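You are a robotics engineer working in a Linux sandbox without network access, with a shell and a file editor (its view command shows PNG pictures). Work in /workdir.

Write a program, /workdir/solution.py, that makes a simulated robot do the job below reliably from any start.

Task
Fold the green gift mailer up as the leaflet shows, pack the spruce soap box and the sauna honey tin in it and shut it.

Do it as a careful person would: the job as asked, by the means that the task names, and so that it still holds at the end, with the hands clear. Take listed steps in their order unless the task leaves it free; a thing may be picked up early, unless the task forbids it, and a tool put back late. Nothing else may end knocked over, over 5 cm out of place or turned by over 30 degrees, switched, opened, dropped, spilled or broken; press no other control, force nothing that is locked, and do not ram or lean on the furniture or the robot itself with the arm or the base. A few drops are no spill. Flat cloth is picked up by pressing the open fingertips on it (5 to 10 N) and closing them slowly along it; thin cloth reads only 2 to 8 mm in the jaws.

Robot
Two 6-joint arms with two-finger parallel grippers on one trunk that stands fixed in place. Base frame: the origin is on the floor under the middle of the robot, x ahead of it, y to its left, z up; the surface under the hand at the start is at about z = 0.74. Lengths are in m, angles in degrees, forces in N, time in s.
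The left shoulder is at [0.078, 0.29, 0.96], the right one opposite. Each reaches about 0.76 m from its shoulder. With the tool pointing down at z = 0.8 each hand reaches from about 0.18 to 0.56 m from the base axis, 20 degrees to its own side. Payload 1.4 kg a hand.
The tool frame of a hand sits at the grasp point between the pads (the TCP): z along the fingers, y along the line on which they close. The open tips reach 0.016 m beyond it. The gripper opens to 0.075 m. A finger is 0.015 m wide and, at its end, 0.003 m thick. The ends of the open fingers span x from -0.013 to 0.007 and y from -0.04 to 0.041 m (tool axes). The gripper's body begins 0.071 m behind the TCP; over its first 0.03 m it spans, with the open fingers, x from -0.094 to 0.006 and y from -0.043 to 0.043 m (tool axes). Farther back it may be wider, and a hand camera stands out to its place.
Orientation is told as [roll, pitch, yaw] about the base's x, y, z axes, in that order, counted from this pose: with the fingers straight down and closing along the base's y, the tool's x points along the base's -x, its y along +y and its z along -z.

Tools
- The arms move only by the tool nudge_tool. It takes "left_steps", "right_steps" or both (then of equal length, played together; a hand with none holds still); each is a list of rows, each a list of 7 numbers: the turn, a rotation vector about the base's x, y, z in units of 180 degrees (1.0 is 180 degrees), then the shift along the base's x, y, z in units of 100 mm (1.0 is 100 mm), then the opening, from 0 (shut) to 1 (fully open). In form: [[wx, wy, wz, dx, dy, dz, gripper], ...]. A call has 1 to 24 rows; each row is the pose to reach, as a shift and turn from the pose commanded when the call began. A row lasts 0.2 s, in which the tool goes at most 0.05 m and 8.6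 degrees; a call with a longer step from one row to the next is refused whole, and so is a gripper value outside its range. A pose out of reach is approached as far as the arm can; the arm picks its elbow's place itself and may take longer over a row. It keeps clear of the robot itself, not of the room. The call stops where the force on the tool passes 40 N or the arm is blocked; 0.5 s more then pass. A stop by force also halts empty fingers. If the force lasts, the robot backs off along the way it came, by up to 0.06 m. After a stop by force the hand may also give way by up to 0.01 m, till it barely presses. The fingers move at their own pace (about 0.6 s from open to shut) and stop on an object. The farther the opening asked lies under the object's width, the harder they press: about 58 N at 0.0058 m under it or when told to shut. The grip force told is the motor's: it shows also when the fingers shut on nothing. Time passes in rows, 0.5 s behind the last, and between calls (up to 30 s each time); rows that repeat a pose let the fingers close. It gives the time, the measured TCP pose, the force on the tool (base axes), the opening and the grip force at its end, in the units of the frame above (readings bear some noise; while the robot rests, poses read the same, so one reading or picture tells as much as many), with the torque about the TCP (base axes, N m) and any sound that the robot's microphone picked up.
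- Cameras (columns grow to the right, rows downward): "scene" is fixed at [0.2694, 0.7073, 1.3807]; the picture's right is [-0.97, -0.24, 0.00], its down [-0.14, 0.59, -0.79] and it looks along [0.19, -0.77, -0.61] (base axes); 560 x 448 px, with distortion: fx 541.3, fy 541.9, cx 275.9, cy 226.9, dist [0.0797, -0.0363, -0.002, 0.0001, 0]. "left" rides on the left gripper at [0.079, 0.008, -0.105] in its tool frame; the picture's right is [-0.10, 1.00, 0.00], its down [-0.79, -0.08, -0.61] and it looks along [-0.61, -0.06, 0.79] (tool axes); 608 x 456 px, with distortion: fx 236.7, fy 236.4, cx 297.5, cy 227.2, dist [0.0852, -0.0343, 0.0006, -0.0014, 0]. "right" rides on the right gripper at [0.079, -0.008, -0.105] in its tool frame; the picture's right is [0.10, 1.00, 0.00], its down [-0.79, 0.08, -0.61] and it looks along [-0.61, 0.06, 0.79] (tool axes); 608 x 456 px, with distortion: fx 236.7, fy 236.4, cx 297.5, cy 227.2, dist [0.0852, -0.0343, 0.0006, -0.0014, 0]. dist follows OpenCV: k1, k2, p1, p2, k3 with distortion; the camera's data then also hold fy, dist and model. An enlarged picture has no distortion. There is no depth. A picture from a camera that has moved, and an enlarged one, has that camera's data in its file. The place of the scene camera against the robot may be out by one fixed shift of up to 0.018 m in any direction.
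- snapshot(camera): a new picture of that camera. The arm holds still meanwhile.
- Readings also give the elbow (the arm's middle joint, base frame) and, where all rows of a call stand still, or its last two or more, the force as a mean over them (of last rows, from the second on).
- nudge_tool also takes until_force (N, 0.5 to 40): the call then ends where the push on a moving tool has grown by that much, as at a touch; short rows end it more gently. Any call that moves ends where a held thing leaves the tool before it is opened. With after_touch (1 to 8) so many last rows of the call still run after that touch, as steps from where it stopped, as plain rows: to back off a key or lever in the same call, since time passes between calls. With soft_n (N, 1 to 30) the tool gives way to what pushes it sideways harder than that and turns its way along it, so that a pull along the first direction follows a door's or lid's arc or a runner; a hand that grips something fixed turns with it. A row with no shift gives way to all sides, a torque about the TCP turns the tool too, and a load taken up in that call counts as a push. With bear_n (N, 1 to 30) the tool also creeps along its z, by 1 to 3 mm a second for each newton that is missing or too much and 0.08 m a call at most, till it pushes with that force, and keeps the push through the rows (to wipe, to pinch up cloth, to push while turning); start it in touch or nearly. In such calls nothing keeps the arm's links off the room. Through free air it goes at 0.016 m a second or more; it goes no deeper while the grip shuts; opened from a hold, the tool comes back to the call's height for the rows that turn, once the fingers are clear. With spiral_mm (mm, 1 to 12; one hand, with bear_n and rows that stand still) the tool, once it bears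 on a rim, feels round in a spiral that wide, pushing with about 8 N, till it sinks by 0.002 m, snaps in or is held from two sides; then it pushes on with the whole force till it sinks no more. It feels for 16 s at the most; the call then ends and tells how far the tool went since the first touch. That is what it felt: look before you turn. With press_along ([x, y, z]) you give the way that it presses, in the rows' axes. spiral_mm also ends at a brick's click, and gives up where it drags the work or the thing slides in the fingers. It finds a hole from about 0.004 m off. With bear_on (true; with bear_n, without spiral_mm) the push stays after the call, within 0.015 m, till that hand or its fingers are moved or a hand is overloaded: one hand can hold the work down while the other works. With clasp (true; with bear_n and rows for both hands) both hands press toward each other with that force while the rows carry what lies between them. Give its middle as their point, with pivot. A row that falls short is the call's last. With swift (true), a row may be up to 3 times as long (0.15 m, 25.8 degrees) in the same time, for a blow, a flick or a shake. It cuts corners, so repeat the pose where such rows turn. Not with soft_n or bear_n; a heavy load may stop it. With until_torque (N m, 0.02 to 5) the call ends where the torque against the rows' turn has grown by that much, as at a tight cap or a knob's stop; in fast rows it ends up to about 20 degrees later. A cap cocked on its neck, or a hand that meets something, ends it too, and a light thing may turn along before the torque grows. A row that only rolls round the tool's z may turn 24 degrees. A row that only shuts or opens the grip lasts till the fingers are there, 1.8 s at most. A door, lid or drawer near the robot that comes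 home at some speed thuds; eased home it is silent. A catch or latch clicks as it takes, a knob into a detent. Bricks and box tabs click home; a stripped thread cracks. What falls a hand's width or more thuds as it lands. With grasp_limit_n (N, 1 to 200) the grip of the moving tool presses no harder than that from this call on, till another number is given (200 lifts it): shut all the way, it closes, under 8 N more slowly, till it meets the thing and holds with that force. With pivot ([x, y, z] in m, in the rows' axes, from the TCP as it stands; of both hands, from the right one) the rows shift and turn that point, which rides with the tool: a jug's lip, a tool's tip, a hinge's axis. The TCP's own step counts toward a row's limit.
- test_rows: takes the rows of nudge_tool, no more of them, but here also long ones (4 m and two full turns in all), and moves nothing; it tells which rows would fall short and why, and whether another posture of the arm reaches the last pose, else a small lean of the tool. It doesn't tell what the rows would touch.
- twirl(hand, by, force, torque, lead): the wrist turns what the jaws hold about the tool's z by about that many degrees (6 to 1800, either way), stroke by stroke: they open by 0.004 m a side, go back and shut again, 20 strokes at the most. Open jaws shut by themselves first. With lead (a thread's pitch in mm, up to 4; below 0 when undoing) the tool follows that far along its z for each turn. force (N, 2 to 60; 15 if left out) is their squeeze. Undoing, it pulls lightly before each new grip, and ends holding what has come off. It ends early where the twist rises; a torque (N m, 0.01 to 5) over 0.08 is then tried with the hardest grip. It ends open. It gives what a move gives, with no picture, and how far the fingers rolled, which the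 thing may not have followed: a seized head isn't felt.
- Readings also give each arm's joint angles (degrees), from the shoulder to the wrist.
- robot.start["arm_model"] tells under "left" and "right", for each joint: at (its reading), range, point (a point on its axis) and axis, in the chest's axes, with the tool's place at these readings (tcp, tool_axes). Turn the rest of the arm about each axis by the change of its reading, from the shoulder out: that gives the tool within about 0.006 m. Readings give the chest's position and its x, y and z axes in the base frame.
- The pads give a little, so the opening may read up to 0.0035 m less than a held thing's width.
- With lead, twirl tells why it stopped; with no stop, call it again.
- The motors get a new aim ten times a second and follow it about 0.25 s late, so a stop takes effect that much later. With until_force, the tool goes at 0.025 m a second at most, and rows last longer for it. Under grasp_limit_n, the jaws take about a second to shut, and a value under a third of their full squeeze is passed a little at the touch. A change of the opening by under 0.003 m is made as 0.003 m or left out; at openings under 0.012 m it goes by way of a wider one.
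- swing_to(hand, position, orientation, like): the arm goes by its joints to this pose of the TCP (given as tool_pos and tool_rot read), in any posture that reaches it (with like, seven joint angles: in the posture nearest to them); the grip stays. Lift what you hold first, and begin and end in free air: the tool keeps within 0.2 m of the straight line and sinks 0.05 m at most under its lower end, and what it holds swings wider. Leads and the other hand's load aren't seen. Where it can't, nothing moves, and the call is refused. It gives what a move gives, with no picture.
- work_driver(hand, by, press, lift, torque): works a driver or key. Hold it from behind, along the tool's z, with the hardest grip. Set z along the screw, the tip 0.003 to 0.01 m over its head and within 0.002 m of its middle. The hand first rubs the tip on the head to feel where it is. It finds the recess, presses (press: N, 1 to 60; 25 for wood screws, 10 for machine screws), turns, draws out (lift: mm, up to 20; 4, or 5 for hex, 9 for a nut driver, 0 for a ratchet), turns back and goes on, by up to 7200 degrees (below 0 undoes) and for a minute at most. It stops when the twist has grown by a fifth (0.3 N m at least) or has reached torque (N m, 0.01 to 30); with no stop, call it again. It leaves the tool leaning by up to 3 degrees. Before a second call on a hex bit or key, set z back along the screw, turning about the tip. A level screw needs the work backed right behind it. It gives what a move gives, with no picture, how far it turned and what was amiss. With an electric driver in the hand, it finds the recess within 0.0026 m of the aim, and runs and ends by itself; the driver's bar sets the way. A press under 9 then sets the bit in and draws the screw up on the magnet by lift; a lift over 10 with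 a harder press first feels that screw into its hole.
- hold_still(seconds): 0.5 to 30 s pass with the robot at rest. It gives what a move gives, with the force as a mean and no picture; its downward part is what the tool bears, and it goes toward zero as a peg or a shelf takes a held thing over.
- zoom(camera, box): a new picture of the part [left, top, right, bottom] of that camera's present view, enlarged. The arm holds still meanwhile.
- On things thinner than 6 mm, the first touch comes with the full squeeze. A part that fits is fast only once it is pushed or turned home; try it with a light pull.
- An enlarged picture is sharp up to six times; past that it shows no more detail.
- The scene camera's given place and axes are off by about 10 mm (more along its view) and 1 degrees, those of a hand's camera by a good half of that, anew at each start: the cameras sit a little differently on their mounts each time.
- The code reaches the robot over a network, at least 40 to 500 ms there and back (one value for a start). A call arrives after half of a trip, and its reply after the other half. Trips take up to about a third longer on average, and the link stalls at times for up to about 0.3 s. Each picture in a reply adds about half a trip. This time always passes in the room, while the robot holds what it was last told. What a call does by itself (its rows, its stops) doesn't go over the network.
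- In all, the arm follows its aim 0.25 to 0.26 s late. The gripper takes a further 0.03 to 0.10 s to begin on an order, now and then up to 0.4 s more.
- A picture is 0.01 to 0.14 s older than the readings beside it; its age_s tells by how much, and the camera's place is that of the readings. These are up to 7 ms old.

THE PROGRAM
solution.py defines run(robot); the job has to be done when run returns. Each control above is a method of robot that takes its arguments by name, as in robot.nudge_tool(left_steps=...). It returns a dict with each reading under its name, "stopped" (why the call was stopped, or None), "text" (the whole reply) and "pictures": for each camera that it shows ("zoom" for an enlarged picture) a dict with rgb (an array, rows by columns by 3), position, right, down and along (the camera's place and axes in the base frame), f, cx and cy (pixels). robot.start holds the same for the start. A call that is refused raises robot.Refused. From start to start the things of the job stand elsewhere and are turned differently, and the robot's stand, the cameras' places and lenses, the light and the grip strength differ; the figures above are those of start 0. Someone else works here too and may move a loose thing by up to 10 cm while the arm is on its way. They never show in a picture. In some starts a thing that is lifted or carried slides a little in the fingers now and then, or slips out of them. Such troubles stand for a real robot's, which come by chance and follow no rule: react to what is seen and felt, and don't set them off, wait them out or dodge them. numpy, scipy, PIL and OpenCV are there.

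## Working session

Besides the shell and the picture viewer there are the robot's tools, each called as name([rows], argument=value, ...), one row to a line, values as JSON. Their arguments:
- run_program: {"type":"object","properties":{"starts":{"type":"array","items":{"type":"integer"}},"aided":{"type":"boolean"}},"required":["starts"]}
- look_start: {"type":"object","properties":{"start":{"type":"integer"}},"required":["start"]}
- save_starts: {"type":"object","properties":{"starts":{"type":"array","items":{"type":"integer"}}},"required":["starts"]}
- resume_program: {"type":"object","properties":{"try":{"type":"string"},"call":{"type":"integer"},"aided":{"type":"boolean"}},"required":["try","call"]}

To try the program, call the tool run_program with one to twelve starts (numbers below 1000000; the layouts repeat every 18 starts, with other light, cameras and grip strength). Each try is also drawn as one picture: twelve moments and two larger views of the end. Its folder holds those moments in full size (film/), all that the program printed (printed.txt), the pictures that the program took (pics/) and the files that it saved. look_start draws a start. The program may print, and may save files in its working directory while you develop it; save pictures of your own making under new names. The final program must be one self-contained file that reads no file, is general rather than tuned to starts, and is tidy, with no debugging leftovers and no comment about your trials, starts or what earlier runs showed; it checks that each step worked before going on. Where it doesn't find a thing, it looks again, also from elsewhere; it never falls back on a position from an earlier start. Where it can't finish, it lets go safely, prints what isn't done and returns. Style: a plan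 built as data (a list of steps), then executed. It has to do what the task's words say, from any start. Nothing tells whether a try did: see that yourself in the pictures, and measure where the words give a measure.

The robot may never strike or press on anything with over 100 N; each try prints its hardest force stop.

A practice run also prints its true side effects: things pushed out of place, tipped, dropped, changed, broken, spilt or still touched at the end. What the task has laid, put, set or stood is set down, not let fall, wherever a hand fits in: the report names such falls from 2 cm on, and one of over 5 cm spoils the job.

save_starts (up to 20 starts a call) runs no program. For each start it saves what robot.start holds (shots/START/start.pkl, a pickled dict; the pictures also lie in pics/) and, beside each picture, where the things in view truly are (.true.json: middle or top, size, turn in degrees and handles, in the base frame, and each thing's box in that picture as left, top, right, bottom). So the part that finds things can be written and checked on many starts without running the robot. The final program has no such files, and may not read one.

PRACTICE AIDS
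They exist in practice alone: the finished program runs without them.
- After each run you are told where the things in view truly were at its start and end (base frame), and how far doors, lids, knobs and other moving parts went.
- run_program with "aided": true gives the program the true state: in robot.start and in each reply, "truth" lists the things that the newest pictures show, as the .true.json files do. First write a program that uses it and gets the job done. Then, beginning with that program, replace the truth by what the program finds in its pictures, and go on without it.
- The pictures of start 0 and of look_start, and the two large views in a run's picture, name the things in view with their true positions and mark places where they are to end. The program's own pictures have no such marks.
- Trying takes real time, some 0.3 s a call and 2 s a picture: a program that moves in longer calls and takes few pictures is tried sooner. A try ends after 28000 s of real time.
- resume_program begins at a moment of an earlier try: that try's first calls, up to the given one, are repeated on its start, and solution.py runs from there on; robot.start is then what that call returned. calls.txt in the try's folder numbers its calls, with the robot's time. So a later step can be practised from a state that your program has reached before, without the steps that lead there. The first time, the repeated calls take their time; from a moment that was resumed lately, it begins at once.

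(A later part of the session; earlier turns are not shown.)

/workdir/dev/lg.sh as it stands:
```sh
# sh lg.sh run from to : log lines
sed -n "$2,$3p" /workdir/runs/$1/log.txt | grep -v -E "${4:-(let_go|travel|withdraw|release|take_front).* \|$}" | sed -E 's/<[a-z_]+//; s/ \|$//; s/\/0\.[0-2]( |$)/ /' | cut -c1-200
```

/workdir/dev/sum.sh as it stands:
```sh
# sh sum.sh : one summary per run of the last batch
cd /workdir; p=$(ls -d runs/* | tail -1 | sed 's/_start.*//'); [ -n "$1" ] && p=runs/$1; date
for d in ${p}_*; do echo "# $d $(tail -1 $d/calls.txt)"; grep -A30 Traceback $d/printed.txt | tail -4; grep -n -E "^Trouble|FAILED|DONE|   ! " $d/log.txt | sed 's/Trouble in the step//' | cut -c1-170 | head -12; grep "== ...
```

run_program(starts=[2,3,4,5,6,7,9,15], aided=true)

```text
start 2: the program ran to its end; ended at 839 s after 481 calls; force stops 0; side effects: none; picture: runs/077_start2/film.png
truly, at the start (base frame, m): green gift mailer middle [0.302, -0.144, 0.741], turned -89.0 degrees; spruce soap box middle [0.436, 0.164, 0.753], turned 46.0 degrees; green gift mailer inside top [0.306, -0.144, 0.743], turned -89.0 degrees; sauna honey tin middle [0.374, 0.233, 0.753], turned 36.0 degrees; green gift mailer back wall middle [0.387, -0.142, 0.741], turned to -0.0 degrees (shut 90.0, open 0.0); green gift mailer right back ear middle [0.388, -0.251, 0.741], turned to 0.0 degrees (shut 90.0, open 0.0); green gift mailer right outer wall middle [0.305, -0.263, 0.741], turned to -0.0 degrees (shut 90.0, open 0.0); green gift mailer lid middle [0.469, -0.14, 0.741], turned to -0.0 degrees (shut 90.0, open 0.0); green gift mailer right wall top middle [0.306, -0.297, 0.741], turned to 0.0 degrees (shut 90.0, open 0.0); green gift mailer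 right lid wing middle [0.472, -0.239, 0.741], turned to 0.0 degrees (shut 90.0, open 0.0); green gift mailer front wall middle [0.218, -0.146, 0.741], turned to -0.0 degrees (shut 90.0, open 0.0); green gift mailer left back ear middle [0.382, -0.033, 0.741], turned to 0.0 degrees (shut 90.0, open 0.0); water jug middle [0.485, 0.72, 0.912], turned -70.0 degrees; green gift mailer left outer wall middle [0.299, -0.025, 0.741], turned to -0.0 degrees (shut 90.0, open 0.0); green gift mailer right front ear middle [0.222, -0.255, 0.741], turned to -0.0 degrees (shut 90.0, open 0.0); green gift mailer right inner wall middle [0.307, -0.33, 0.741], turned to 0.0 degrees (shut 90.0, open 0.0)
truly, at the end (base frame, m): green gift mailer middle [0.341, -0.188, 0.741], turned -99.0 degrees; spruce soap box middle [0.325, -0.218, 0.752], turned -13.0 degrees; green gift mailer inside top [0.345, -0.188, 0.743], turned -99.0 degrees; sauna honey tin middle [0.323, -0.138, 0.752], turned 32.0 degrees; green gift mailer left lid wing middle [0.382, -0.118, 0.854], turned to 92.5 degrees (shut 90.0, open 0.0); green gift mailer right lid wing middle [0.357, -0.267, 0.854], turned to 94.4 degrees (shut 90.0, open 0.0); green gift mailer left wall top middle [0.355, -0.104, 0.802], turned to 93.8 degrees (shut 90.0, open 0.0); green gift mailer right wall top middle [0.327, -0.272, 0.803], turned to 79.9 degrees (shut 90.0, open 0.0); green gift mailer left outer wall middle [0.356, -0.1, 0.772], turned to 89.6 degrees (shut 90.0, open 0.0); green gift mailer left inner wall middle [0.355, -0.108, 0.772], turned to 85.5 degrees (shut 90.0, open 0.0); green gift mailer right outer wall middle [0.327, -0.275, 0.772], turned to 89.6 degrees (shut 90.0, open 0.0); green gift mailer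 right inner wall middle [0.328, -0.268, 0.774], turned to 99.3 degrees (shut 90.0, open 0.0); green gift mailer tuck flap middle [0.363, -0.191, 0.91], turned to 79.8 degrees (shut 90.0, open 0.0); green gift mailer lid middle [0.392, -0.196, 0.855], turned to 3.2 degrees (shut 90.0, open 0.0); green gift mailer front wall middle [0.288, -0.179, 0.772], turned to 90.1 degrees (shut 90.0, open 0.0); green gift mailer back wall middle [0.394, -0.197, 0.772], turned to 89.8 degrees (shut 90.0, open 0.0)
truly, parts that move: green gift mailer back wall turns from 90 (shut) to 0 (open) degrees: -0 at the start, -0 to 164.1 on the way, 89.8 at the end; green gift mailer right back ear turns from 90 (shut) to 0 (open) degrees: 0 at the start, -78.8 to 167.2 on the way, 89.5 at the end; green gift mailer right outer wall turns from 90 (shut) to 0 (open) degrees: -0 at the start, -0 to 90.4 on the way, 89.6 at the end; green gift mailer lid turns from 90 (shut) to 0 (open) degrees: -0 at the start, -10.4 to 48 on the way, 3.2 at the end; green gift mailer right wall top turns from 90 (shut) to 0 (open) degrees: 0 at the start, -0.2 to 99.6 on the way, 79.9 at the end; green gift mailer right lid wing turns from 90 (shut) to 0 (open) degrees: 0 at the start, 0 to 172 on the way, 94.4 at the end; green gift mailer front wall turns from 90 (shut) to 0 (open) degrees: -0 at the start, -0.2 to 162.2 on the way, 90.1 at the end; green gift mailer left back ear turns from 90 (shut) to 0 (open) degrees: 0 at the start, -78.8 to 163.6 on the way, 89.5 at the end

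start 3: the program ran to its end; ended at 634 s after 415 calls; force stops 0; side effects: gift box flap is still touched; picture: runs/077_start3/film.png
truly, at the start (base frame, m): green gift mailer middle [0.271, -0.176, 0.741], turned -124.0 degrees; spruce soap box middle [0.436, 0.218, 0.753], turned 150.0 degrees; green gift mailer inside top [0.275, -0.178, 0.743], turned -124.0 degrees; sauna honey tin middle [0.383, 0.141, 0.753], turned 140.0 degrees; water jug middle [0.385, 0.67, 0.912], turned -70.0 degrees; green gift mailer left outer wall middle [0.338, -0.077, 0.741], turned to -0.0 degrees (shut 90.0, open 0.0); green gift mailer back wall middle [0.342, -0.223, 0.741], turned to -0.0 degrees (shut 90.0, open 0.0); green gift mailer front wall middle [0.201, -0.129, 0.741], turned to 0.0 degrees (shut 90.0, open 0.0); green gift mailer left back ear middle [0.401, -0.132, 0.741], turned to 0.0 degrees (shut 90.0, open 0.0); green gift mailer left wall top middle [0.357, -0.049, 0.741], turned to 0.0 degrees (shut 90.0, open 0.0); green gift mailer left front ear middle [0.263, -0.039, 0.741], turned to -0.0 degrees (shut 90.0, open 0.0); green gift mailer left inner wall middle [0.375, -0.021, 0.741], turned to 0.0 degrees (shut 90.0, open 0.0); green gift mailer right outer wall middle [0.205, -0.275, 0.741], turned to -0.0 degrees (shut 90.0, open 0.0); green gift mailer lid middle [0.41, -0.269, 0.741], turned to -0.0 degrees (shut 90.0, open 0.0); green gift mailer right back ear middle [0.28, -0.312, 0.741], turned to 0.0 degrees (shut 90.0, open 0.0); green gift mailer left lid wing middle [0.466, -0.187, 0.741], turned to 0.0 degrees (shut 90.0, open 0.0)
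truly, at the end (base frame, m): green gift mailer middle [0.352, -0.171, 0.741], turned -96.0 degrees; spruce soap box middle [0.338, -0.204, 0.752], turned 168.0 degrees; green gift mailer inside top [0.356, -0.172, 0.743], turned -96.0 degrees; sauna honey tin middle [0.348, -0.132, 0.752], turned 155.0 degrees; green gift mailer right lid wing middle [0.355, -0.247, 0.841], turned to 94.0 degrees (shut 90.0, open 0.0); green gift mailer right wall top middle [0.343, -0.256, 0.803], turned to 80.4 degrees (shut 90.0, open 0.0); green gift mailer tuck flap middle [0.336, -0.17, 0.886], turned to 88.6 degrees (shut 90.0, open 0.0); green gift mailer lid middle [0.383, -0.174, 0.85], turned to 25.7 degrees (shut 90.0, open 0.0); green gift mailer right inner wall middle [0.343, -0.252, 0.774], turned to 98.8 degrees (shut 90.0, open 0.0); green gift mailer right outer wall middle [0.343, -0.259, 0.772], turned to 89.6 degrees (shut 90.0, open 0.0); green gift mailer front wall middle [0.298, -0.166, 0.772], turned to 89.8 degrees (shut 90.0, open 0.0); green gift mailer back wall middle [0.405, -0.177, 0.772], turned to 89.8 degrees (shut 90.0, open 0.0); small order tray middle [0.411, 0.18, 0.745], turned 146.0 degrees; green gift mailer left lid wing middle [0.371, -0.097, 0.841], turned to 94.0 degrees (shut 90.0, open 0.0); green gift mailer left wall top middle [0.36, -0.087, 0.802], turned to 94.0 degrees (shut 90.0, open 0.0); green gift mailer left outer wall middle [0.361, -0.083, 0.772], turned to 89.6 degrees (shut 90.0, open 0.0)
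truly, parts that move: green gift mailer left outer wall turns from 90 (shut) to 0 (open) degrees: -0 at the start, -0.1 to 90.5 on the way, 89.6 at the end; green gift mailer back wall turns from 90 (shut) to 0 (open) degrees: -0 at the start, -0 to 163.3 on the way, 89.8 at the end; green gift mailer front wall turns from 90 (shut) to 0 (open) degrees: 0 at the start, -0.1 to 154.3 on the way, 89.8 at the end; green gift mailer left back ear turns from 90 (shut) to 0 (open) degrees: 0 at the start, -78.6 to 162.9 on the way, 89.5 at the end; green gift mailer left wall top turns from 90 (shut) to 0 (open) degrees: 0 at the start, -0.2 to 99.3 on the way, 94 at the end; green gift mailer left front ear turns from 90 (shut) to 0 (open) degrees: -0 at the start, -41.5 to 163.9 on the way, 89.5 at the end; green gift mailer left inner wall turns from 90 (shut) to 0 (open) degrees: 0 at the start, 0 to 112 on the way, 85.3 at the end; green gift mailer right outer wall turns from 90 (shut) to 0 (open) degrees: -0 at the start, -0 to 90.4 on the way, 89.6 at the end

start 4: the program ran to its end; ended at 757 s after 568 calls; force stops 0; side effects: none; picture: runs/077_start4/film.png
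truly, at the start (base frame, m): green gift mailer middle [0.296, -0.153, 0.741], turned -62.0 degrees; spruce soap box middle [0.368, 0.132, 0.753], turned -5.0 degrees; green gift mailer inside top [0.299, -0.151, 0.743], turned -62.0 degrees; sauna honey tin middle [0.383, 0.224, 0.753], turned -15.0 degrees; small order tray middle [0.375, 0.176, 0.745], turned -9.0 degrees; green gift mailer left lid wing middle [0.397, 0.013, 0.741], turned to 0.0 degrees (shut 90.0, open 0.0); green gift mailer left back ear middle [0.318, -0.018, 0.741], turned to 0.0 degrees (shut 90.0, open 0.0); green gift mailer left inner wall middle [0.208, 0.011, 0.741], turned to 0.0 degrees (shut 90.0, open 0.0); green gift mailer left wall top middle [0.223, -0.019, 0.741], turned to 0.0 degrees (shut 90.0, open 0.0); green gift mailer back wall middle [0.37, -0.113, 0.741], turned to -0.0 degrees (shut 90.0, open 0.0); green gift mailer left outer wall middle [0.239, -0.048, 0.741], turned to -0.0 degrees (shut 90.0, open 0.0); green gift mailer front wall middle [0.221, -0.193, 0.741], turned to 0.0 degrees (shut 90.0, open 0.0); green gift mailer right outer wall middle [0.352, -0.258, 0.741], turned to -0.0 degrees (shut 90.0, open 0.0); green gift mailer right back ear middle [0.42, -0.21, 0.741], turned to 0.0 degrees (shut 90.0, open 0.0); green gift mailer left front ear middle [0.171, -0.097, 0.741], turned to -0.0 degrees (shut 90.0, open 0.0); green gift mailer lid middle [0.443, -0.074, 0.741], turned to -0.0 degrees (shut 90.0, open 0.0)
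truly, at the end (base frame, m): green gift mailer middle [0.427, -0.116, 0.741], turned -112.0 degrees; spruce soap box middle [0.415, -0.146, 0.752], turned -24.0 degrees; green gift mailer inside top [0.43, -0.117, 0.743], turned -112.0 degrees; sauna honey tin middle [0.434, -0.081, 0.752], turned -27.0 degrees; green gift mailer left lid wing middle [0.458, -0.046, 0.829], turned to 92.6 degrees (shut 90.0, open 0.0); green gift mailer left wall top middle [0.458, -0.037, 0.802], turned to 93.6 degrees (shut 90.0, open 0.0); green gift mailer tuck flap middle [0.392, -0.102, 0.874], turned to 71.1 degrees (shut 90.0, open 0.0); green gift mailer left outer wall middle [0.459, -0.034, 0.772], turned to 89.6 degrees (shut 90.0, open 0.0); green gift mailer left inner wall middle [0.457, -0.04, 0.772], turned to 85.7 degrees (shut 90.0, open 0.0); small order tray middle [0.375, 0.176, 0.745], turned -9.0 degrees; green gift mailer right lid wing middle [0.401, -0.187, 0.829], turned to 93.5 degrees (shut 90.0, open 0.0); green gift mailer lid middle [0.446, -0.123, 0.843], turned to 38.8 degrees (shut 90.0, open 0.0); green gift mailer front wall middle [0.376, -0.096, 0.772], turned to 89.4 degrees (shut 90.0, open 0.0); green gift mailer right wall top middle [0.395, -0.195, 0.803], turned to 80.1 degrees (shut 90.0, open 0.0); green gift mailer right outer wall middle [0.394, -0.198, 0.772], turned to 89.6 degrees (shut 90.0, open 0.0); green gift mailer right inner wall middle [0.396, -0.191, 0.774], turned to 99.1 degrees (shut 90.0, open 0.0)
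truly, parts that move: green gift mailer left lid wing turns from 90 (shut) to 0 (open) degrees: 0 at the start, -1.6 to 172 on the way, 92.6 at the end; green gift mailer left back ear turns from 90 (shut) to 0 (open) degrees: 0 at the start, -76.8 to 172 on the way, 89.5 at the end; green gift mailer left inner wall turns from 90 (shut) to 0 (open) degrees: 0 at the start, 0 to 111.6 on the way, 85.7 at the end; green gift mailer left wall top turns from 90 (shut) to 0 (open) degrees: 0 at the start, -0.2 to 98.8 on the way, 93.6 at the end; green gift mailer back wall turns from 90 (shut) to 0 (open) degrees: -0 at the start, -0 to 163.2 on the way, 90.3 at the end; green gift mailer left outer wall turns from 90 (shut) to 0 (open) degrees: -0 at the start, -0.2 to 90.5 on the way, 89.6 at the end; green gift mailer front wall turns from 90 (shut) to 0 (open) degrees: 0 at the start, -0.6 to 162.4 on the way, 89.4 at the end; green gift mailer right outer wall turns from 90 (shut) to 0 (open) degrees: -0 at the start, -0 to 90.4 on the way, 89.6 at the end

start 5: the program ran to its end; ended at 483 s after 389 calls; force stops 0; side effects: none; picture: runs/077_start5/film.png
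truly, at the start (base frame, m): green gift mailer middle [0.277, -0.071, 0.741], turned -64.0 degrees; spruce soap box middle [0.413, 0.25, 0.753], turned 34.0 degrees; green gift mailer inside top [0.28, -0.069, 0.743], turned -64.0 degrees; sauna honey tin middle [0.367, 0.331, 0.753], turned 24.0 degrees; green gift mailer left outer wall middle [0.225, 0.037, 0.741], turned to -0.0 degrees (shut 90.0, open 0.0); green gift mailer left back ear middle [0.305, 0.063, 0.741], turned to 0.0 degrees (shut 90.0, open 0.0); green gift mailer back wall middle [0.353, -0.034, 0.741], turned to -0.0 degrees (shut 90.0, open 0.0); green gift mailer left wall top middle [0.211, 0.067, 0.741], turned to 0.0 degrees (shut 90.0, open 0.0); green gift mailer left front ear middle [0.155, -0.008, 0.741], turned to -0.0 degrees (shut 90.0, open 0.0); green gift mailer front wall middle [0.201, -0.107, 0.741], turned to 0.0 degrees (shut 90.0, open 0.0); small order tray middle [0.391, 0.289, 0.745], turned 30.0 degrees; green gift mailer left inner wall middle [0.196, 0.097, 0.741], turned to 0.0 degrees (shut 90.0, open 0.0); green gift mailer left lid wing middle [0.385, 0.092, 0.741], turned to 0.0 degrees (shut 90.0, open 0.0); green gift mailer lid middle [0.428, 0.002, 0.741], turned to -0.0 degrees (shut 90.0, open 0.0); green gift mailer right outer wall middle [0.328, -0.178, 0.741], turned to -0.0 degrees (shut 90.0, open 0.0); green gift mailer right back ear middle [0.399, -0.133, 0.741], turned to 0.0 degrees (shut 90.0, open 0.0)
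truly, at the end (base frame, m): green gift mailer middle [0.406, -0.072, 0.741], turned -91.0 degrees; spruce soap box middle [0.409, -0.11, 0.752], turned -3.0 degrees; green gift mailer inside top [0.41, -0.072, 0.743], turned -91.0 degrees; sauna honey tin middle [0.404, -0.041, 0.752], turned 29.0 degrees; green gift mailer right lid wing middle [0.459, -0.173, 0.855], turned to 0.5 degrees (shut 90.0, open 0.0); green gift mailer right wall top middle [0.404, -0.157, 0.803], turned to 80.1 degrees (shut 90.0, open 0.0); green gift mailer right outer wall middle [0.404, -0.16, 0.772], turned to 89.6 degrees (shut 90.0, open 0.0); small order tray middle [0.391, 0.289, 0.745], turned 30.0 degrees; green gift mailer right inner wall middle [0.404, -0.153, 0.774], turned to 99.1 degrees (shut 90.0, open 0.0); green gift mailer right back ear middle [0.434, -0.158, 0.771], turned to 89.5 degrees (shut 90.0, open 0.0); green gift mailer tuck flap middle [0.463, -0.073, 0.934], turned to -0.7 degrees (shut 90.0, open 0.0); green gift mailer lid middle [0.461, -0.073, 0.855], turned to -0.5 degrees (shut 90.0, open 0.0); green gift mailer front wall middle [0.352, -0.071, 0.772], turned to 90.2 degrees (shut 90.0, open 0.0); green gift mailer back wall middle [0.46, -0.073, 0.772], turned to 89.5 degrees (shut 90.0, open 0.0); green gift mailer left lid wing middle [0.464, 0.026, 0.855], turned to -0.8 degrees (shut 90.0, open 0.0); green gift mailer left wall top middle [0.408, 0.013, 0.803], turned to 80.4 degrees (shut 90.0, open 0.0)
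truly, parts that move: green gift mailer left outer wall turns from 90 (shut) to 0 (open) degrees: -0 at the start, -0 to 90.5 on the way, 89.6 at the end; green gift mailer left back ear turns from 90 (shut) to 0 (open) degrees: 0 at the start, -75.8 to 162.5 on the way, 89.5 at the end; green gift mailer back wall turns from 90 (shut) to 0 (open) degrees: -0 at the start, -0 to 163 on the way, 89.5 at the end; green gift mailer left wall top turns from 90 (shut) to 0 (open) degrees: 0 at the start, -0.2 to 99.1 on the way, 80.4 at the end; green gift mailer left front ear turns from 90 (shut) to 0 (open) degrees: -0 at the start, -53.2 to 167 on the way, 89.5 at the end; green gift mailer front wall turns from 90 (shut) to 0 (open) degrees: 0 at the start, -0.3 to 158.2 on the way, 90.2 at the end; green gift mailer left inner wall turns from 90 (shut) to 0 (open) degrees: 0 at the start, 0 to 111 on the way, 98.8 at the end; green gift mailer left lid wing turns from 90 (shut) to 0 (open) degrees: 0 at the start, -0.8 to 1.3 on the way, -0.8 at the end

start 6: the program ran to its end; ended at 520 s after 412 calls; force stops 0; side effects: gift box flap is still touched; picture: runs/077_start6/film.png
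truly, at the start (base frame, m): green gift mailer middle [0.256, -0.075, 0.741], turned -86.0 degrees; spruce soap box middle [0.312, 0.234, 0.753], turned 23.0 degrees; green gift mailer inside top [0.26, -0.075, 0.743], turned -86.0 degrees; sauna honey tin middle [0.282, 0.322, 0.753], turned 13.0 degrees; green gift mailer back wall middle [0.34, -0.069, 0.741], turned to -0.0 degrees (shut 90.0, open 0.0); green gift mailer left outer wall middle [0.247, 0.043, 0.741], turned to -0.0 degrees (shut 90.0, open 0.0); green gift mailer left back ear middle [0.33, 0.039, 0.741], turned to 0.0 degrees (shut 90.0, open 0.0); green gift mailer front wall middle [0.172, -0.082, 0.741], turned to 0.0 degrees (shut 90.0, open 0.0); green gift mailer left wall top middle [0.244, 0.077, 0.741], turned to 0.0 degrees (shut 90.0, open 0.0); green gift mailer left front ear middle [0.164, 0.027, 0.741], turned to -0.0 degrees (shut 90.0, open 0.0); small order tray middle [0.297, 0.277, 0.745], turned 19.0 degrees; green gift mailer right outer wall middle [0.265, -0.194, 0.741], turned to -0.0 degrees (shut 90.0, open 0.0); green gift mailer right back ear middle [0.347, -0.178, 0.741], turned to 0.0 degrees (shut 90.0, open 0.0); green gift mailer lid middle [0.423, -0.063, 0.741], turned to -0.0 degrees (shut 90.0, open 0.0); green gift mailer left inner wall middle [0.241, 0.11, 0.741], turned to 0.0 degrees (shut 90.0, open 0.0); green gift mailer left lid wing middle [0.415, 0.036, 0.741], turned to 0.0 degrees (shut 90.0, open 0.0)
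truly, at the end (base frame, m): green gift mailer middle [0.367, -0.18, 0.741], turned -91.0 degrees; spruce soap box middle [0.362, -0.216, 0.752], turned -4.0 degrees; green gift mailer inside top [0.371, -0.181, 0.743], turned -91.0 degrees; sauna honey tin middle [0.353, -0.148, 0.752], turned 64.0 degrees; green gift mailer right lid wing middle [0.377, -0.257, 0.841], turned to 92.2 degrees (shut 90.0, open 0.0); green gift mailer right wall top middle [0.365, -0.266, 0.803], turned to 80.0 degrees (shut 90.0, open 0.0); green gift mailer tuck flap middle [0.353, -0.18, 0.888], turned to 86.9 degrees (shut 90.0, open 0.0); green gift mailer lid middle [0.399, -0.181, 0.85], turned to 24.6 degrees (shut 90.0, open 0.0); green gift mailer right inner wall middle [0.365, -0.262, 0.774], turned to 99.3 degrees (shut 90.0, open 0.0); green gift mailer right outer wall middle [0.365, -0.269, 0.772], turned to 89.6 degrees (shut 90.0, open 0.0); green gift mailer front wall middle [0.313, -0.18, 0.772], turned to 90.0 degrees (shut 90.0, open 0.0); green gift mailer back wall middle [0.421, -0.181, 0.772], turned to 89.8 degrees (shut 90.0, open 0.0); green gift mailer left lid wing middle [0.38, -0.104, 0.841], turned to 92.0 degrees (shut 90.0, open 0.0); green gift mailer left wall top middle [0.368, -0.095, 0.803], turned to 89.2 degrees (shut 90.0, open 0.0); green gift mailer left inner wall middle [0.368, -0.099, 0.773], turned to 90.2 degrees (shut 90.0, open 0.0); green gift mailer left front ear middle [0.338, -0.095, 0.771], turned to 89.5 degrees (shut 90.0, open 0.0)
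truly, parts that move: green gift mailer back wall turns from 90 (shut) to 0 (open) degrees: -0 at the start, -0 to 162.8 on the way, 89.8 at the end; green gift mailer left outer wall turns from 90 (shut) to 0 (open) degrees: -0 at the start, -0.1 to 90.6 on the way, 89.6 at the end; green gift mailer left back ear turns from 90 (shut) to 0 (open) degrees: 0 at the start, -74.6 to 171.8 on the way, 90 at the end; green gift mailer front wall turns from 90 (shut) to 0 (open) degrees: 0 at the start, -0.2 to 157 on the way, 90 at the end; green gift mailer left wall top turns from 90 (shut) to 0 (open) degrees: 0 at the start, -0.2 to 98.9 on the way, 89.2 at the end; green gift mailer left front ear turns from 90 (shut) to 0 (open) degrees: -0 at the start, -50.1 to 169.1 on the way, 89.5 at the end; green gift mailer right outer wall turns from 90 (shut) to 0 (open) degrees: -0 at the start, -0 to 90.5 on the way, 89.6 at the end; green gift mailer right back ear turns from 90 (shut) to 0 (open) degrees: 0 at the start, -74.6 to 167.7 on the way, 89.5 at the end

start 7: the program ran to its end; ended at 244 s after 161 calls; force stops 0; side effects: none; picture: runs/077_start7/film.png
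truly, at the start (base frame, m): green gift mailer middle [0.251, -0.126, 0.741], turned -80.0 degrees; spruce soap box middle [0.311, 0.267, 0.753], turned -80.0 degrees; green gift mailer inside top [0.255, -0.125, 0.743], turned -80.0 degrees; sauna honey tin middle [0.403, 0.278, 0.753], turned -90.0 degrees; small order tray middle [0.356, 0.272, 0.745], turned -84.0 degrees; green gift mailer back wall middle [0.334, -0.111, 0.741], turned to -0.0 degrees (shut 90.0, open 0.0); green gift mailer right back ear middle [0.352, -0.218, 0.741], turned to 0.0 degrees (shut 90.0, open 0.0); green gift mailer lid middle [0.416, -0.096, 0.741], turned to -0.0 degrees (shut 90.0, open 0.0); green gift mailer left back ear middle [0.314, -0.004, 0.741], turned to 0.0 degrees (shut 90.0, open 0.0); green gift mailer right outer wall middle [0.272, -0.243, 0.741], turned to -0.0 degrees (shut 90.0, open 0.0); green gift mailer left outer wall middle [0.23, -0.008, 0.741], turned to -0.0 degrees (shut 90.0, open 0.0); green gift mailer right lid wing middle [0.434, -0.194, 0.741], turned to 0.0 degrees (shut 90.0, open 0.0); green gift mailer left inner wall middle [0.218, 0.058, 0.741], turned to 0.0 degrees (shut 90.0, open 0.0); green gift mailer front wall middle [0.168, -0.14, 0.741], turned to -0.0 degrees (shut 90.0, open 0.0); green gift mailer left lid wing middle [0.399, 0.002, 0.741], turned to 0.0 degrees (shut 90.0, open 0.0); green gift mailer right wall top middle [0.278, -0.276, 0.741], turned to 0.0 degrees (shut 90.0, open 0.0)
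truly, at the end (base frame, m): green gift mailer middle [0.377, -0.09, 0.742], turned -114.0 degrees; spruce soap box middle [0.311, 0.267, 0.753], turned -80.0 degrees; green gift mailer inside top [0.381, -0.092, 0.744], turned -114.0 degrees; sauna honey tin middle [0.403, 0.278, 0.753], turned -90.0 degrees; green gift mailer right back ear middle [0.41, -0.223, 0.742], turned to 0.1 degrees (shut 90.0, open 0.0); green gift mailer right lid wing middle [0.491, -0.249, 0.744], turned to 0.1 degrees (shut 90.0, open 0.0); green gift mailer back wall middle [0.455, -0.124, 0.742], turned to 2.1 degrees (shut 90.0, open 0.0); green gift mailer lid middle [0.53, -0.157, 0.744], turned to 0.0 degrees (shut 90.0, open 0.0); green gift mailer left front ear middle [0.344, 0.043, 0.743], turned to -0.0 degrees (shut 90.0, open 0.0); green gift mailer right outer wall middle [0.329, -0.199, 0.742], turned to 0.2 degrees (shut 90.0, open 0.0); green gift mailer front wall middle [0.3, -0.057, 0.743], turned to 0.2 degrees (shut 90.0, open 0.0); green gift mailer right wall top middle [0.316, -0.23, 0.742], turned to 0.0 degrees (shut 90.0, open 0.0); green gift mailer right inner wall middle [0.303, -0.261, 0.743], turned to -0.0 degrees (shut 90.0, open 0.0); green gift mailer tuck flap middle [0.603, -0.189, 0.746], turned to 0.0 degrees (shut 90.0, open 0.0); green gift mailer left outer wall middle [0.425, 0.019, 0.742], turned to 0.2 degrees (shut 90.0, open 0.0); green gift mailer left wall top middle [0.438, 0.05, 0.742], turned to 0.1 degrees (shut 90.0, open 0.0)
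truly, parts that move: green gift mailer back wall turns from 90 (shut) to 0 (open) degrees: -0 at the start, -0 to 2.1 on the way, 2.1 at the end; green gift mailer right back ear turns from 90 (shut) to 0 (open) degrees: 0 at the start, 0 to 0.1 on the way, 0.1 at the end; green gift mailer lid turns from 90 (shut) to 0 (open) degrees: -0 at the start, -0 to -0 on the way, 0 at the end; green gift mailer left back ear turns from 90 (shut) to 0 (open) degrees: 0 at the start, 0 to 0 on the way, 0 at the end; green gift mailer right outer wall turns from 90 (shut) to 0 (open) degrees: -0 at the start, -0 to 0.2 on the way, 0.2 at the end; green gift mailer left outer wall turns from 90 (shut) to 0 (open) degrees: -0 at the start, -0 to 0.2 on the way, 0.2 at the end; green gift mailer right lid wing turns from 90 (shut) to 0 (open) degrees: 0 at the start, 0 to 0.1 on the way, 0.1 at the end; green gift mailer left inner wall turns from 90 (shut) to 0 (open) degrees: 0 at the start, 0 to 0 on the way, 0 at the end

start 9: the program ran to its end; ended at 643 s after 451 calls; force stops 0; side effects: none; picture: runs/077_start9/film.png
truly, at the start (base frame, m): green gift mailer middle [0.376, -0.231, 0.741], turned -76.0 degrees; spruce soap box middle [0.473, 0.122, 0.753], turned -99.0 degrees; green gift mailer inside top [0.38, -0.23, 0.743], turned -76.0 degrees; sauna honey tin middle [0.563, 0.101, 0.753], turned -109.0 degrees; green gift mailer front wall middle [0.294, -0.251, 0.741], turned to 0.0 degrees (shut 90.0, open 0.0); green gift mailer left front ear middle [0.269, -0.145, 0.741], turned to -0.0 degrees (shut 90.0, open 0.0); green gift mailer left outer wall middle [0.348, -0.115, 0.741], turned to -0.0 degrees (shut 90.0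, open 0.0); green gift mailer back wall middle [0.458, -0.211, 0.741], turned to -0.0 degrees (shut 90.0, open 0.0); green gift mailer right front ear middle [0.321, -0.356, 0.741], turned to -0.0 degrees (shut 90.0, open 0.0); green gift mailer left wall top middle [0.34, -0.082, 0.741], turned to 0.0 degrees (shut 90.0, open 0.0); green gift mailer right outer wall middle [0.404, -0.346, 0.741], turned to -0.0 degrees (shut 90.0, open 0.0); green gift mailer left back ear middle [0.431, -0.106, 0.741], turned to 0.0 degrees (shut 90.0, open 0.0); green gift mailer left inner wall middle [0.332, -0.05, 0.741], turned to 0.0 degrees (shut 90.0, open 0.0); green gift mailer right wall top middle [0.412, -0.379, 0.741], turned to 0.0 degrees (shut 90.0, open 0.0); green gift mailer right back ear middle [0.482, -0.317, 0.741], turned to 0.0 degrees (shut 90.0, open 0.0); green gift mailer right inner wall middle [0.42, -0.412, 0.741], turned to 0.0 degrees (shut 90.0, open 0.0)
truly, at the end (base frame, m): green gift mailer middle [0.336, -0.151, 0.741], turned -90.0 degrees; spruce soap box middle [0.325, -0.177, 0.752], turned -5.0 degrees; green gift mailer inside top [0.34, -0.151, 0.743], turned -90.0 degrees; sauna honey tin middle [0.33, -0.118, 0.752], turned -107.0 degrees; green gift mailer right lid wing middle [0.349, -0.227, 0.843], turned to 92.1 degrees (shut 90.0, open 0.0); green gift mailer right wall top middle [0.335, -0.236, 0.803], turned to 80.1 degrees (shut 90.0, open 0.0); green gift mailer tuck flap middle [0.324, -0.151, 0.893], turned to 80.3 degrees (shut 90.0, open 0.0); green gift mailer right outer wall middle [0.335, -0.239, 0.772], turned to 89.6 degrees (shut 90.0, open 0.0); green gift mailer right inner wall middle [0.335, -0.232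, 0.774], turned to 99.1 degrees (shut 90.0, open 0.0); green gift mailer right front ear middle [0.305, -0.236, 0.771], turned to 89.5 degrees (shut 90.0, open 0.0); green gift mailer lid middle [0.37, -0.151, 0.851], turned to 22.9 degrees (shut 90.0, open 0.0); green gift mailer front wall middle [0.281, -0.151, 0.772], turned to 89.8 degrees (shut 90.0, open 0.0); green gift mailer back wall middle [0.39, -0.151, 0.772], turned to 89.3 degrees (shut 90.0, open 0.0); green gift mailer left lid wing middle [0.35, -0.075, 0.843], turned to 93.1 degrees (shut 90.0, open 0.0); small order tray middle [0.516, 0.112, 0.745], turned -103.0 degrees; green gift mailer left wall top middle [0.336, -0.066, 0.802], turned to 94.6 degrees (shut 90.0, open 0.0)
truly, parts that move: green gift mailer front wall turns from 90 (shut) to 0 (open) degrees: 0 at the start, -0.2 to 160.8 on the way, 89.8 at the end; green gift mailer left front ear turns from 90 (shut) to 0 (open) degrees: -0 at the start, -62.4 to 169.3 on the way, 90 at the end; green gift mailer left outer wall turns from 90 (shut) to 0 (open) degrees: -0 at the start, -0.1 to 90.9 on the way, 89.6 at the end; green gift mailer back wall turns from 90 (shut) to 0 (open) degrees: -0 at the start, -0 to 163.3 on the way, 89.3 at the end; green gift mailer right front ear turns from 90 (shut) to 0 (open) degrees: -0 at the start, -62.4 to 168.3 on the way, 89.5 at the end; green gift mailer left wall top turns from 90 (shut) to 0 (open) degrees: 0 at the start, -0.2 to 99.3 on the way, 94.6 at the end; green gift mailer right outer wall turns from 90 (shut) to 0 (open) degrees: -0 at the start, -0 to 90.4 on the way, 89.6 at the end; green gift mailer left back ear turns from 90 (shut) to 0 (open) degrees: 0 at the start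, -77.5 to 167.1 on the way, 90 at the end

start 15: the program ran to its end; ended at 589 s after 480 calls; force stops 0; side effects: none; picture: runs/077_start15/film.png
truly, at the start (base frame, m): green gift mailer middle [0.429, -0.152, 0.741], turned -126.0 degrees; spruce soap box middle [0.507, 0.226, 0.753], turned 101.0 degrees; green gift mailer inside top [0.432, -0.154, 0.743], turned -126.0 degrees; sauna honey tin middle [0.415, 0.214, 0.753], turned 91.0 degrees; green gift mailer front wall middle [0.36, -0.103, 0.741], turned to 0.0 degrees (shut 90.0, open 0.0); green gift mailer right front ear middle [0.298, -0.192, 0.741], turned to -0.0 degrees (shut 90.0, open 0.0); green gift mailer right outer wall middle [0.36, -0.248, 0.741], turned to -0.0 degrees (shut 90.0, open 0.0); green gift mailer left front ear middle [0.424, -0.015, 0.741], turned to -0.0 degrees (shut 90.0, open 0.0); green gift mailer right wall top middle [0.34, -0.276, 0.741], turned to 0.0 degrees (shut 90.0, open 0.0); green gift mailer right inner wall middle [0.321, -0.303, 0.741], turned to 0.0 degrees (shut 90.0, open 0.0); green gift mailer left outer wall middle [0.498, -0.055, 0.741], turned to -0.0 degrees (shut 90.0, open 0.0); green gift mailer back wall middle [0.498, -0.201, 0.741], turned to -0.0 degrees (shut 90.0, open 0.0); green gift mailer right back ear middle [0.433, -0.288, 0.741], turned to 0.0 degrees (shut 90.0, open 0.0); green gift mailer left wall top middle [0.518, -0.027, 0.741], turned to 0.0 degrees (shut 90.0, open 0.0); green gift mailer left back ear middle [0.56, -0.111, 0.741], turned to 0.0 degrees (shut 90.0, open 0.0); green gift mailer left inner wall middle [0.537, 0.0, 0.741], turned to 0.0 degrees (shut 90.0, open 0.0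)
truly, at the end (base frame, m): green gift mailer middle [0.346, -0.168, 0.741], turned -95.0 degrees; spruce soap box middle [0.34, -0.191, 0.752], turned 177.0 degrees; green gift mailer inside top [0.35, -0.168, 0.743], turned -95.0 degrees; sauna honey tin middle [0.345, -0.124, 0.752], turned 93.0 degrees; green gift mailer left lid wing middle [0.369, -0.093, 0.845], turned to 90.0 degrees (shut 90.0, open 0.0); green gift mailer left wall top middle [0.353, -0.083, 0.802], turned to 92.8 degrees (shut 90.0, open 0.0); green gift mailer left front ear middle [0.323, -0.081, 0.771], turned to 89.5 degrees (shut 90.0, open 0.0); green gift mailer left outer wall middle [0.354, -0.08, 0.772], turned to 89.6 degrees (shut 90.0, open 0.0); green gift mailer left inner wall middle [0.353, -0.087, 0.772], turned to 86.5 degrees (shut 90.0, open 0.0); green gift mailer tuck flap middle [0.341, -0.168, 0.899], turned to 77.2 degrees (shut 90.0, open 0.0); green gift mailer lid middle [0.384, -0.171, 0.852], turned to 18.9 degrees (shut 90.0, open 0.0); green gift mailer front wall middle [0.293, -0.164, 0.772], turned to 90.1 degrees (shut 90.0, open 0.0); green gift mailer right lid wing middle [0.356, -0.247, 0.845], turned to 88.0 degrees (shut 90.0, open 0.0); green gift mailer right wall top middle [0.339, -0.253, 0.803], turned to 80.9 degrees (shut 90.0, open 0.0); green gift mailer right inner wall middle [0.34, -0.249, 0.774], turned to 98.4 degrees (shut 90.0, open 0.0); green gift mailer right outer wall middle [0.339, -0.256, 0.772], turned to 89.6 degrees (shut 90.0, open 0.0)
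truly, parts that move: green gift mailer front wall turns from 90 (shut) to 0 (open) degrees: 0 at the start, -0.2 to 157.2 on the way, 90.1 at the end; green gift mailer right front ear turns from 90 (shut) to 0 (open) degrees: -0 at the start, -49.9 to 168.6 on the way, 89.5 at the end; green gift mailer right outer wall turns from 90 (shut) to 0 (open) degrees: -0 at the start, -0 to 90.5 on the way, 89.6 at the end; green gift mailer left front ear turns from 90 (shut) to 0 (open) degrees: -0 at the start, -49.9 to 167.3 on the way, 89.5 at the end; green gift mailer right wall top turns from 90 (shut) to 0 (open) degrees: 0 at the start, -0.6 to 99.4 on the way, 80.9 at the end; green gift mailer right inner wall turns from 90 (shut) to 0 (open) degrees: 0 at the start, -0.8 to 107.1 on the way, 98.4 at the end; green gift mailer left outer wall turns from 90 (shut) to 0 (open) degrees: -0 at the start, -0.1 to 91.1 on the way, 89.6 at the end; green gift mailer back wall turns from 90 (shut) to 0 (open) degrees: -0 at the start, -0 to 163 on the way, 89.6 at the end
```

```bash
cd /workdir/dev; sh sum.sh
```

```text
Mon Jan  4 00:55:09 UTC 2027
# runs/077_start15 480 589.3 s zoom
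70: "raise the front wall": the front edge slips off the finger.
221:   ! stopped in row 2 (left hand): the held thing left the tool; the commanded pose is now the measured one []
401:   ! stopped in row 4 (right hand): the held thing left the tool; the commanded pose is now the measured one []
411: "shut the lid": the lid has not stayed shut.
421:   ! None ["row 11 (row 11: the arm would meet the robot's body; short by 0.032 m and 0.0 degrees)"]
423: "shut the lid": the lid is out of reach.
425:   ! None ['row 2 (row 2: joint 6 at its end (1 is at the shoulder); short by 0.02 m and 1.0 degrees)']
438: "shut the lid": the mailer does not keep its place.
442:   ! None ['row 2 (row 2: joint 6 at its end (1 is at the shoulder); short by 0.022 m and 1.0 degrees)']
444:FAILED 21 shut the lid
== ckpt 20 call 419 t=522.2 fold the tuck flap | B=88 F=90 lbe=89 lfe=90 li=90 lo=90 lt=90 lw=90 L=-1 rbe=89 rfe=89 ri=100 ro=89 rt=81 rw=88 T=43 393,-91,0,-9,0
# runs/077_start2 481 838.2 s zoom
208:   ! stopped in row 2 (left hand): the held thing left the tool; the commanded pose is now the measured one []
377:   ! stopped in row 4 (right hand): the held thing left the tool; the commanded pose is now the measured one []
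385: "shut the lid": the lid has not stayed shut.
417: "shut the lid": the lid has not stayed shut.
443: "shut the lid": the lid has not stayed shut.
448:FAILED 21 shut the lid
== ckpt 20 call 390 t=680.5 fold the tuck flap | B=88 F=90 lbe=90 lfe=91 li=95 lo=90 lt=85 lw=93 L=-1 rbe=90 rfe=89 ri=101 ro=90 rt=80 rw=95 T=45 385,-86,0,-8,0
# runs/077_start3 415 633.5 s zoom
220:   ! stopped in row 2 (left hand): the held thing left the tool; the commanded pose is now the measured one []
381:   ! stopped in row 4 (right hand): the held thing left the tool; the commanded pose is now the measured one []
392:DONE
== ckpt 21 call 414 t=632.0 shut the lid | B=91 F=90 lbe=90 lfe=90 li=85 lo=90 lt=93 lw=94 L=26 rbe=89 rfe=89 ri=100 ro=90 rt=80 rw=94 T=89 352,-171,0,-6,0
# runs/077_start4 568 757.1 s zoom
24:   ! None ["row 2 (row 2: the arm can't take that pose from this posture; short by 0.021 m and 1.0 degrees)"]
83: "slide the blank there": the blank does not follow the hands.
475:   ! stopped in row 2 (right hand): the held thing left the tool; the commanded pose is now the measured one []
485: "shut the lid": the lid has not stayed shut.
498: "shut the lid": the mailer does not keep its place.
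513: "shut the lid": the mailer does not keep its place.
518:FAILED 21 shut the lid
== ckpt 20 call 504 t=678.3 fold the tuck flap | B=89 F=91 lbe=91 lfe=90 li=86 lo=90 lt=94 lw=93 L=-1 rbe=90 rfe=90 ri=100 ro=90 rt=80 rw=94 T=41 416,-89,1,-6,0
# runs/077_start5 389 482.9 s zoom
197:   ! stopped in row 2 (left hand): the held thing left the tool; the commanded pose is now the measured one []
246:   ! stopped in row 1 (right hand): the held thing left the tool; the commanded pose is now the measured one []
248:   ! stopped in row 1 (right hand): the held thing left the tool; the commanded pose is now the measured one []
314: "pack the sauna honey tin": the sauna honey tin is not in the box.
338: "pack the sauna honey tin": the sauna honey tin is not to be seen.
362: "pack the sauna honey tin": the sauna honey tin is not to be seen.
367:FAILED 17 pack the sauna honey tin
== ckpt 16 call 300 t=391.8 pack the spruce soap box | B=89 F=91 lbe=90 lfe=90 li=100 lo=90 lt=80 L=0 rbe=90 rfe=88 ri=100 ro=90 rt=80 396,-93,1,-10,0
# runs/077_start6 412 519.9 s zoom
251:   ! stopped in row 1 (right hand): the held thing left the tool; the commanded pose is now the measured one []
253:   ! stopped in row 1 (right hand): the held thing left the tool; the commanded pose is now the measured one []
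376:   ! stopped in row 4 (right hand): the held thing left the tool; the commanded pose is now the measured one []
387:DONE
== ckpt 21 call 411 t=519.3 shut the lid | B=90 F=90 lbe=90 lfe=90 li=90 lo=90 lt=88 lw=92 L=23 rbe=90 rfe=90 ri=101 ro=90 rt=80 rw=93 T=87 367,-180,0,-1,0
# runs/077_start7 161 243.2 s zoom
84: "raise the front wall": the front edge slips off the finger.
109: "raise the front wall": the front edge slips off the finger.
134: "raise the front wall": the front edge slips off the finger.
138:FAILED 3 raise the front wall
== ckpt 2 call 68 t=96.7 slide the blank there | 370,-95,0,-20,0
# runs/077_start9 451 642.9 s zoom
222:   ! stopped in row 2 (left hand): the held thing left the tool; the commanded pose is now the measured one []
273:   ! stopped in row 1 (right hand): the held thing left the tool; the commanded pose is now the measured one []
351:   ! None ["row 9 (row 9: the arm can't take that pose from this posture; short by 0.009 m and 3.0 degrees)"]
353: "fold the left wing of the lid": the left hand does not get to the mailer.
355:   ! None ["row 2 (row 2: the arm can't take that pose from this posture; short by 0.01 m and 2.0 degrees)"]
364:   ! None ['row 2 (row 2: joint 4 at its end (1 is at the shoulder); short by 0.008 m and 5.0 degrees)']
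366:   ! None ["row 2 (row 2: the arm can't take that pose from this posture; short by 0.007 m and 4.0 degrees)"]
368: "fold the left wing of the lid": the left hand does not get to the mailer.
370:   ! None ['row 2 (row 2: joint 4 at its end (1 is at the shoulder); short by 0.003 m and 1.0 degrees)']
418:   ! stopped in row 4 (right hand): the held thing left the tool; the commanded pose is now the measured one []
429:DONE
== ckpt 21 call 450 t=641.5 shut the lid | B=91 F=90 lbe=90 lfe=90 li=86 lo=90 lt=94 lw=94 L=23 rbe=90 rfe=89 ri=100 ro=90 rt=80 rw=93 T=82 336,-151,0,0,0
```

```bash
cd /workdir/dev; sh lg.sh 077_start3 366 391; echo; sh lg.sh 077_start6 370 386; echo; sh lg.sh 077_start4 469 485
```

```text
388 bend_tuck r 43,9,182 e-1,-3,0 F0,1,-2 g20 | L=-1 T=42
389 bend_tuck r 43,10,183 e-1,-2,0 F-1,-1,-1 g42 
391  look r 0.83 d1,0,2 W399,-100,-12 L=-1/-1 T=43/42
== ckpt 20 call 392 t=598.5 fold the tuck flap | B=87 F=90 lbe=90 lfe=90 li=88 lo=90 lt=93 lw=94 L=-1 rbe=89 rfe=89 ri=100 ro=90 rt=80 rw=94 T=42 395,-99,0,-8,0
393 shut r 41,14,199 e-1,-6,-2 F3,2,0 g52 
394 shut r -31,11,122 e-2,-9,-2 F0,0,4 g52/0.4 | B=91 L=39 T=104
395 shut r -29,12,110 e-1,-8,-1 F-3,-1,5 g52/0.6 | L=36 T=118
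396 shut r -22,12,102 e6,-8,4 F-3,-2,6 g52/3.6 | L=29 T=120
397 shut r -26,15,78 e15,-5,10 F0,-1,6 g52/3.2 | L=40 T=114
398 shut r -36,12,82 e20,-8,11 F12,4,0 g50/55.1 | L=38 T=116 M(380,-101,1,-13,0) SOAP(377,-133,12,168,0) TIN(385,-64,11,154,0)
399 shut r -44,12,81 e20,-8,9 F12,4,0 g50/54.8 | M(372,-101,1,-14,0) SOAP(368,-132,12,167,0) TIN(377,-63,11,153,0)
400 shut r -42,11,75 e24,-9,17 F-1,-7,14 g49/45.9 | L=40 T=120
401 shut r -38,11,65 e28,-9,21 F2,-6,15 g44/21.0 | L=45 T=128
402 shut r -38,10,59 e28,-10,19 F0,-7,19 g44/19.1 | L=48 T=130
   ! stopped in row 4 (right hand): the held thing left the tool; the commanded pose is now the measured one []
404 withdraw r -103,-10,105 e5,4,6 F0,4,1 g42/1.4 | li=85 L=39 T=133 M(312,-95,8,-45,5) SOAP(286,-114,21,132,5) TIN(336,-65,15,120,5)
405 withdraw l -36,146,114 e-2,2,-5 F1,0,-1 g0/41.7 | T=130 M(320,-86,0,-42,0) SOAP(295,-109,11,135,0) TIN(342,-58,11,123,0)
408 travel r -16,-178,135 e4,2,0 F-2,-1,0 g70 | L=23 T=97 M(352,-171,0,-6,0) SOAP(338,-204,11,168,0) TIN(348,-132,11,155,0)
409 travel r -24,-181,135 e-4,-1,0 F-3,1,0 g70 | L=26 T=89
410  look r 0.31 d0,0,0 W399,-100,-12 L=90/26
413  look l 1.01 d54,79,0 W355,-174,-6 L=99/26
== ckpt 21 call 414 t=632.0 shut the lid | B=91 F=90 lbe=90 lfe=90 li=85 lo=90 lt=93 lw=94 L=26 rbe=89 rfe=89 ri=100 ro=90 rt=80 rw=94 T=89 352,-171,0,-6,0

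394 shut r -25,16,77 e8,-4,8 F0,-2,5 g52/1.9 | L=38 T=114
395 shut r -37,15,84 e19,-5,13 F12,3,-4 g50/57.1 | L=36 M(397,-94,3,-11,2) SOAP(390,-130,14,-13,2) TIN(396,-62,13,64,2)
396 shut r -46,14,83 e18,-6,11 F14,4,-4 g50/57.2 | M(387,-94,2,-12,2) SOAP(380,-129,13,-13,2) TIN(386,-62,12,63,2)
397 shut r -46,14,75 e20,-6,17 F-5,-10,17 g50/57.2 | L=42 M(384,-93,1,-12,0)
398 shut r -41,14,63 e25,-6,19 F0,-7,12 g44/16.0 | L=44 T=130
399 shut r -41,14,58 e25,-6,18 F3,-5,16 g44/13.3 | L=47 T=132
   ! stopped in row 4 (right hand): the held thing left the tool; the commanded pose is now the measured one []
401 withdraw r -105,-9,104 e2,4,5 F0,0,0 g42/2.1 | li=90 L=37 T=140 M(323,-88,7,-45,4) SOAP(291,-109,21,-51,4) TIN(338,-60,15,26,4)
402 withdraw l -39,154,111 e3,0,-4 F0,0,-1 g0/40.5 | L=35 T=136 M(328,-83,0,-37,0) SOAP(307,-111,11,-38,0)
405 travel r -17,-179,135 e3,1,0 F-4,0,0 g70/0.6 | L=23 T=94 M(367,-180,0,-1,0) SOAP(362,-216,11,-4,0) TIN(353,-148,11,64,0)
406 travel r -24,-179,135 e-4,1,0 F-3,0,0 g70 | T=87
407  look r 0.28 d0,0,0 W407,-97,-10 L=90/25
410  look l 0.92 d73,88,1 W360,-183,-1 L=93/25
== ckpt 21 call 411 t=519.3 shut the lid | B=90 F=90 lbe=90 lfe=90 li=90 lo=90 lt=88 lw=92 L=23 rbe=90 rfe=90 ri=101 ro=90 rt=80 rw=93 T=87 367,-180,0,-1,0

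507 shut r -30,12,109 e-2,-8,-4 F-3,-2,4 g50 | L=38 T=116
508 shut r -27,14,102 e1,-6,-2 F-2,-1,3 g50 | L=33 T=123
509 shut r -29,17,81 e11,-3,8 F-1,-3,5 g51/2.8 | L=39 T=118
510 shut r -35,17,85 e21,-3,14 F11,3,1 g48/54.9 | B=91 T=122 M(405,-92,1,-8,0) SOAP(401,-129,12,-8,0) TIN(403,-59,11,-13,0)
511 shut r -41,17,85 e23,-3,13 F12,3,0 g48/54.7 | M(400,-92,1,-9,0) SOAP(394,-129,12,-9,0)
512 shut r -39,16,77 e27,-4,19 F3,-6,9 g46/40.8 | T=127 TIN(396,-59,11,-13,0)
   ! stopped in row 2 (right hand): the held thing left the tool; the commanded pose is now the measured one []
514 shut r -54,17,49 e12,-3,5 F-3,-8,17 g42 | L=76
515 shut r -54,16,46 e12,-4,6 F-4,-8,26 g42 | T=130
516 withdraw r -107,-15,97 e-1,0,-1 F2,2,-2 g42 | F=89 L=70 T=103 M(394,-93,0,-11,0)
517 withdraw l -40,152,112 e1,-1,-3 F1,-1,-1 g0/42.9 | L=45 T=83 M(396,-85,0,-11,0) SOAP(391,-116,11,-11,0) TIN(395,-51,11,-15,0)
522  look r 0.75 d38,-5,-1 W380,-90,-12 L=72/nan
Trouble in the step "shut the lid": the lid has not stayed shut.
```

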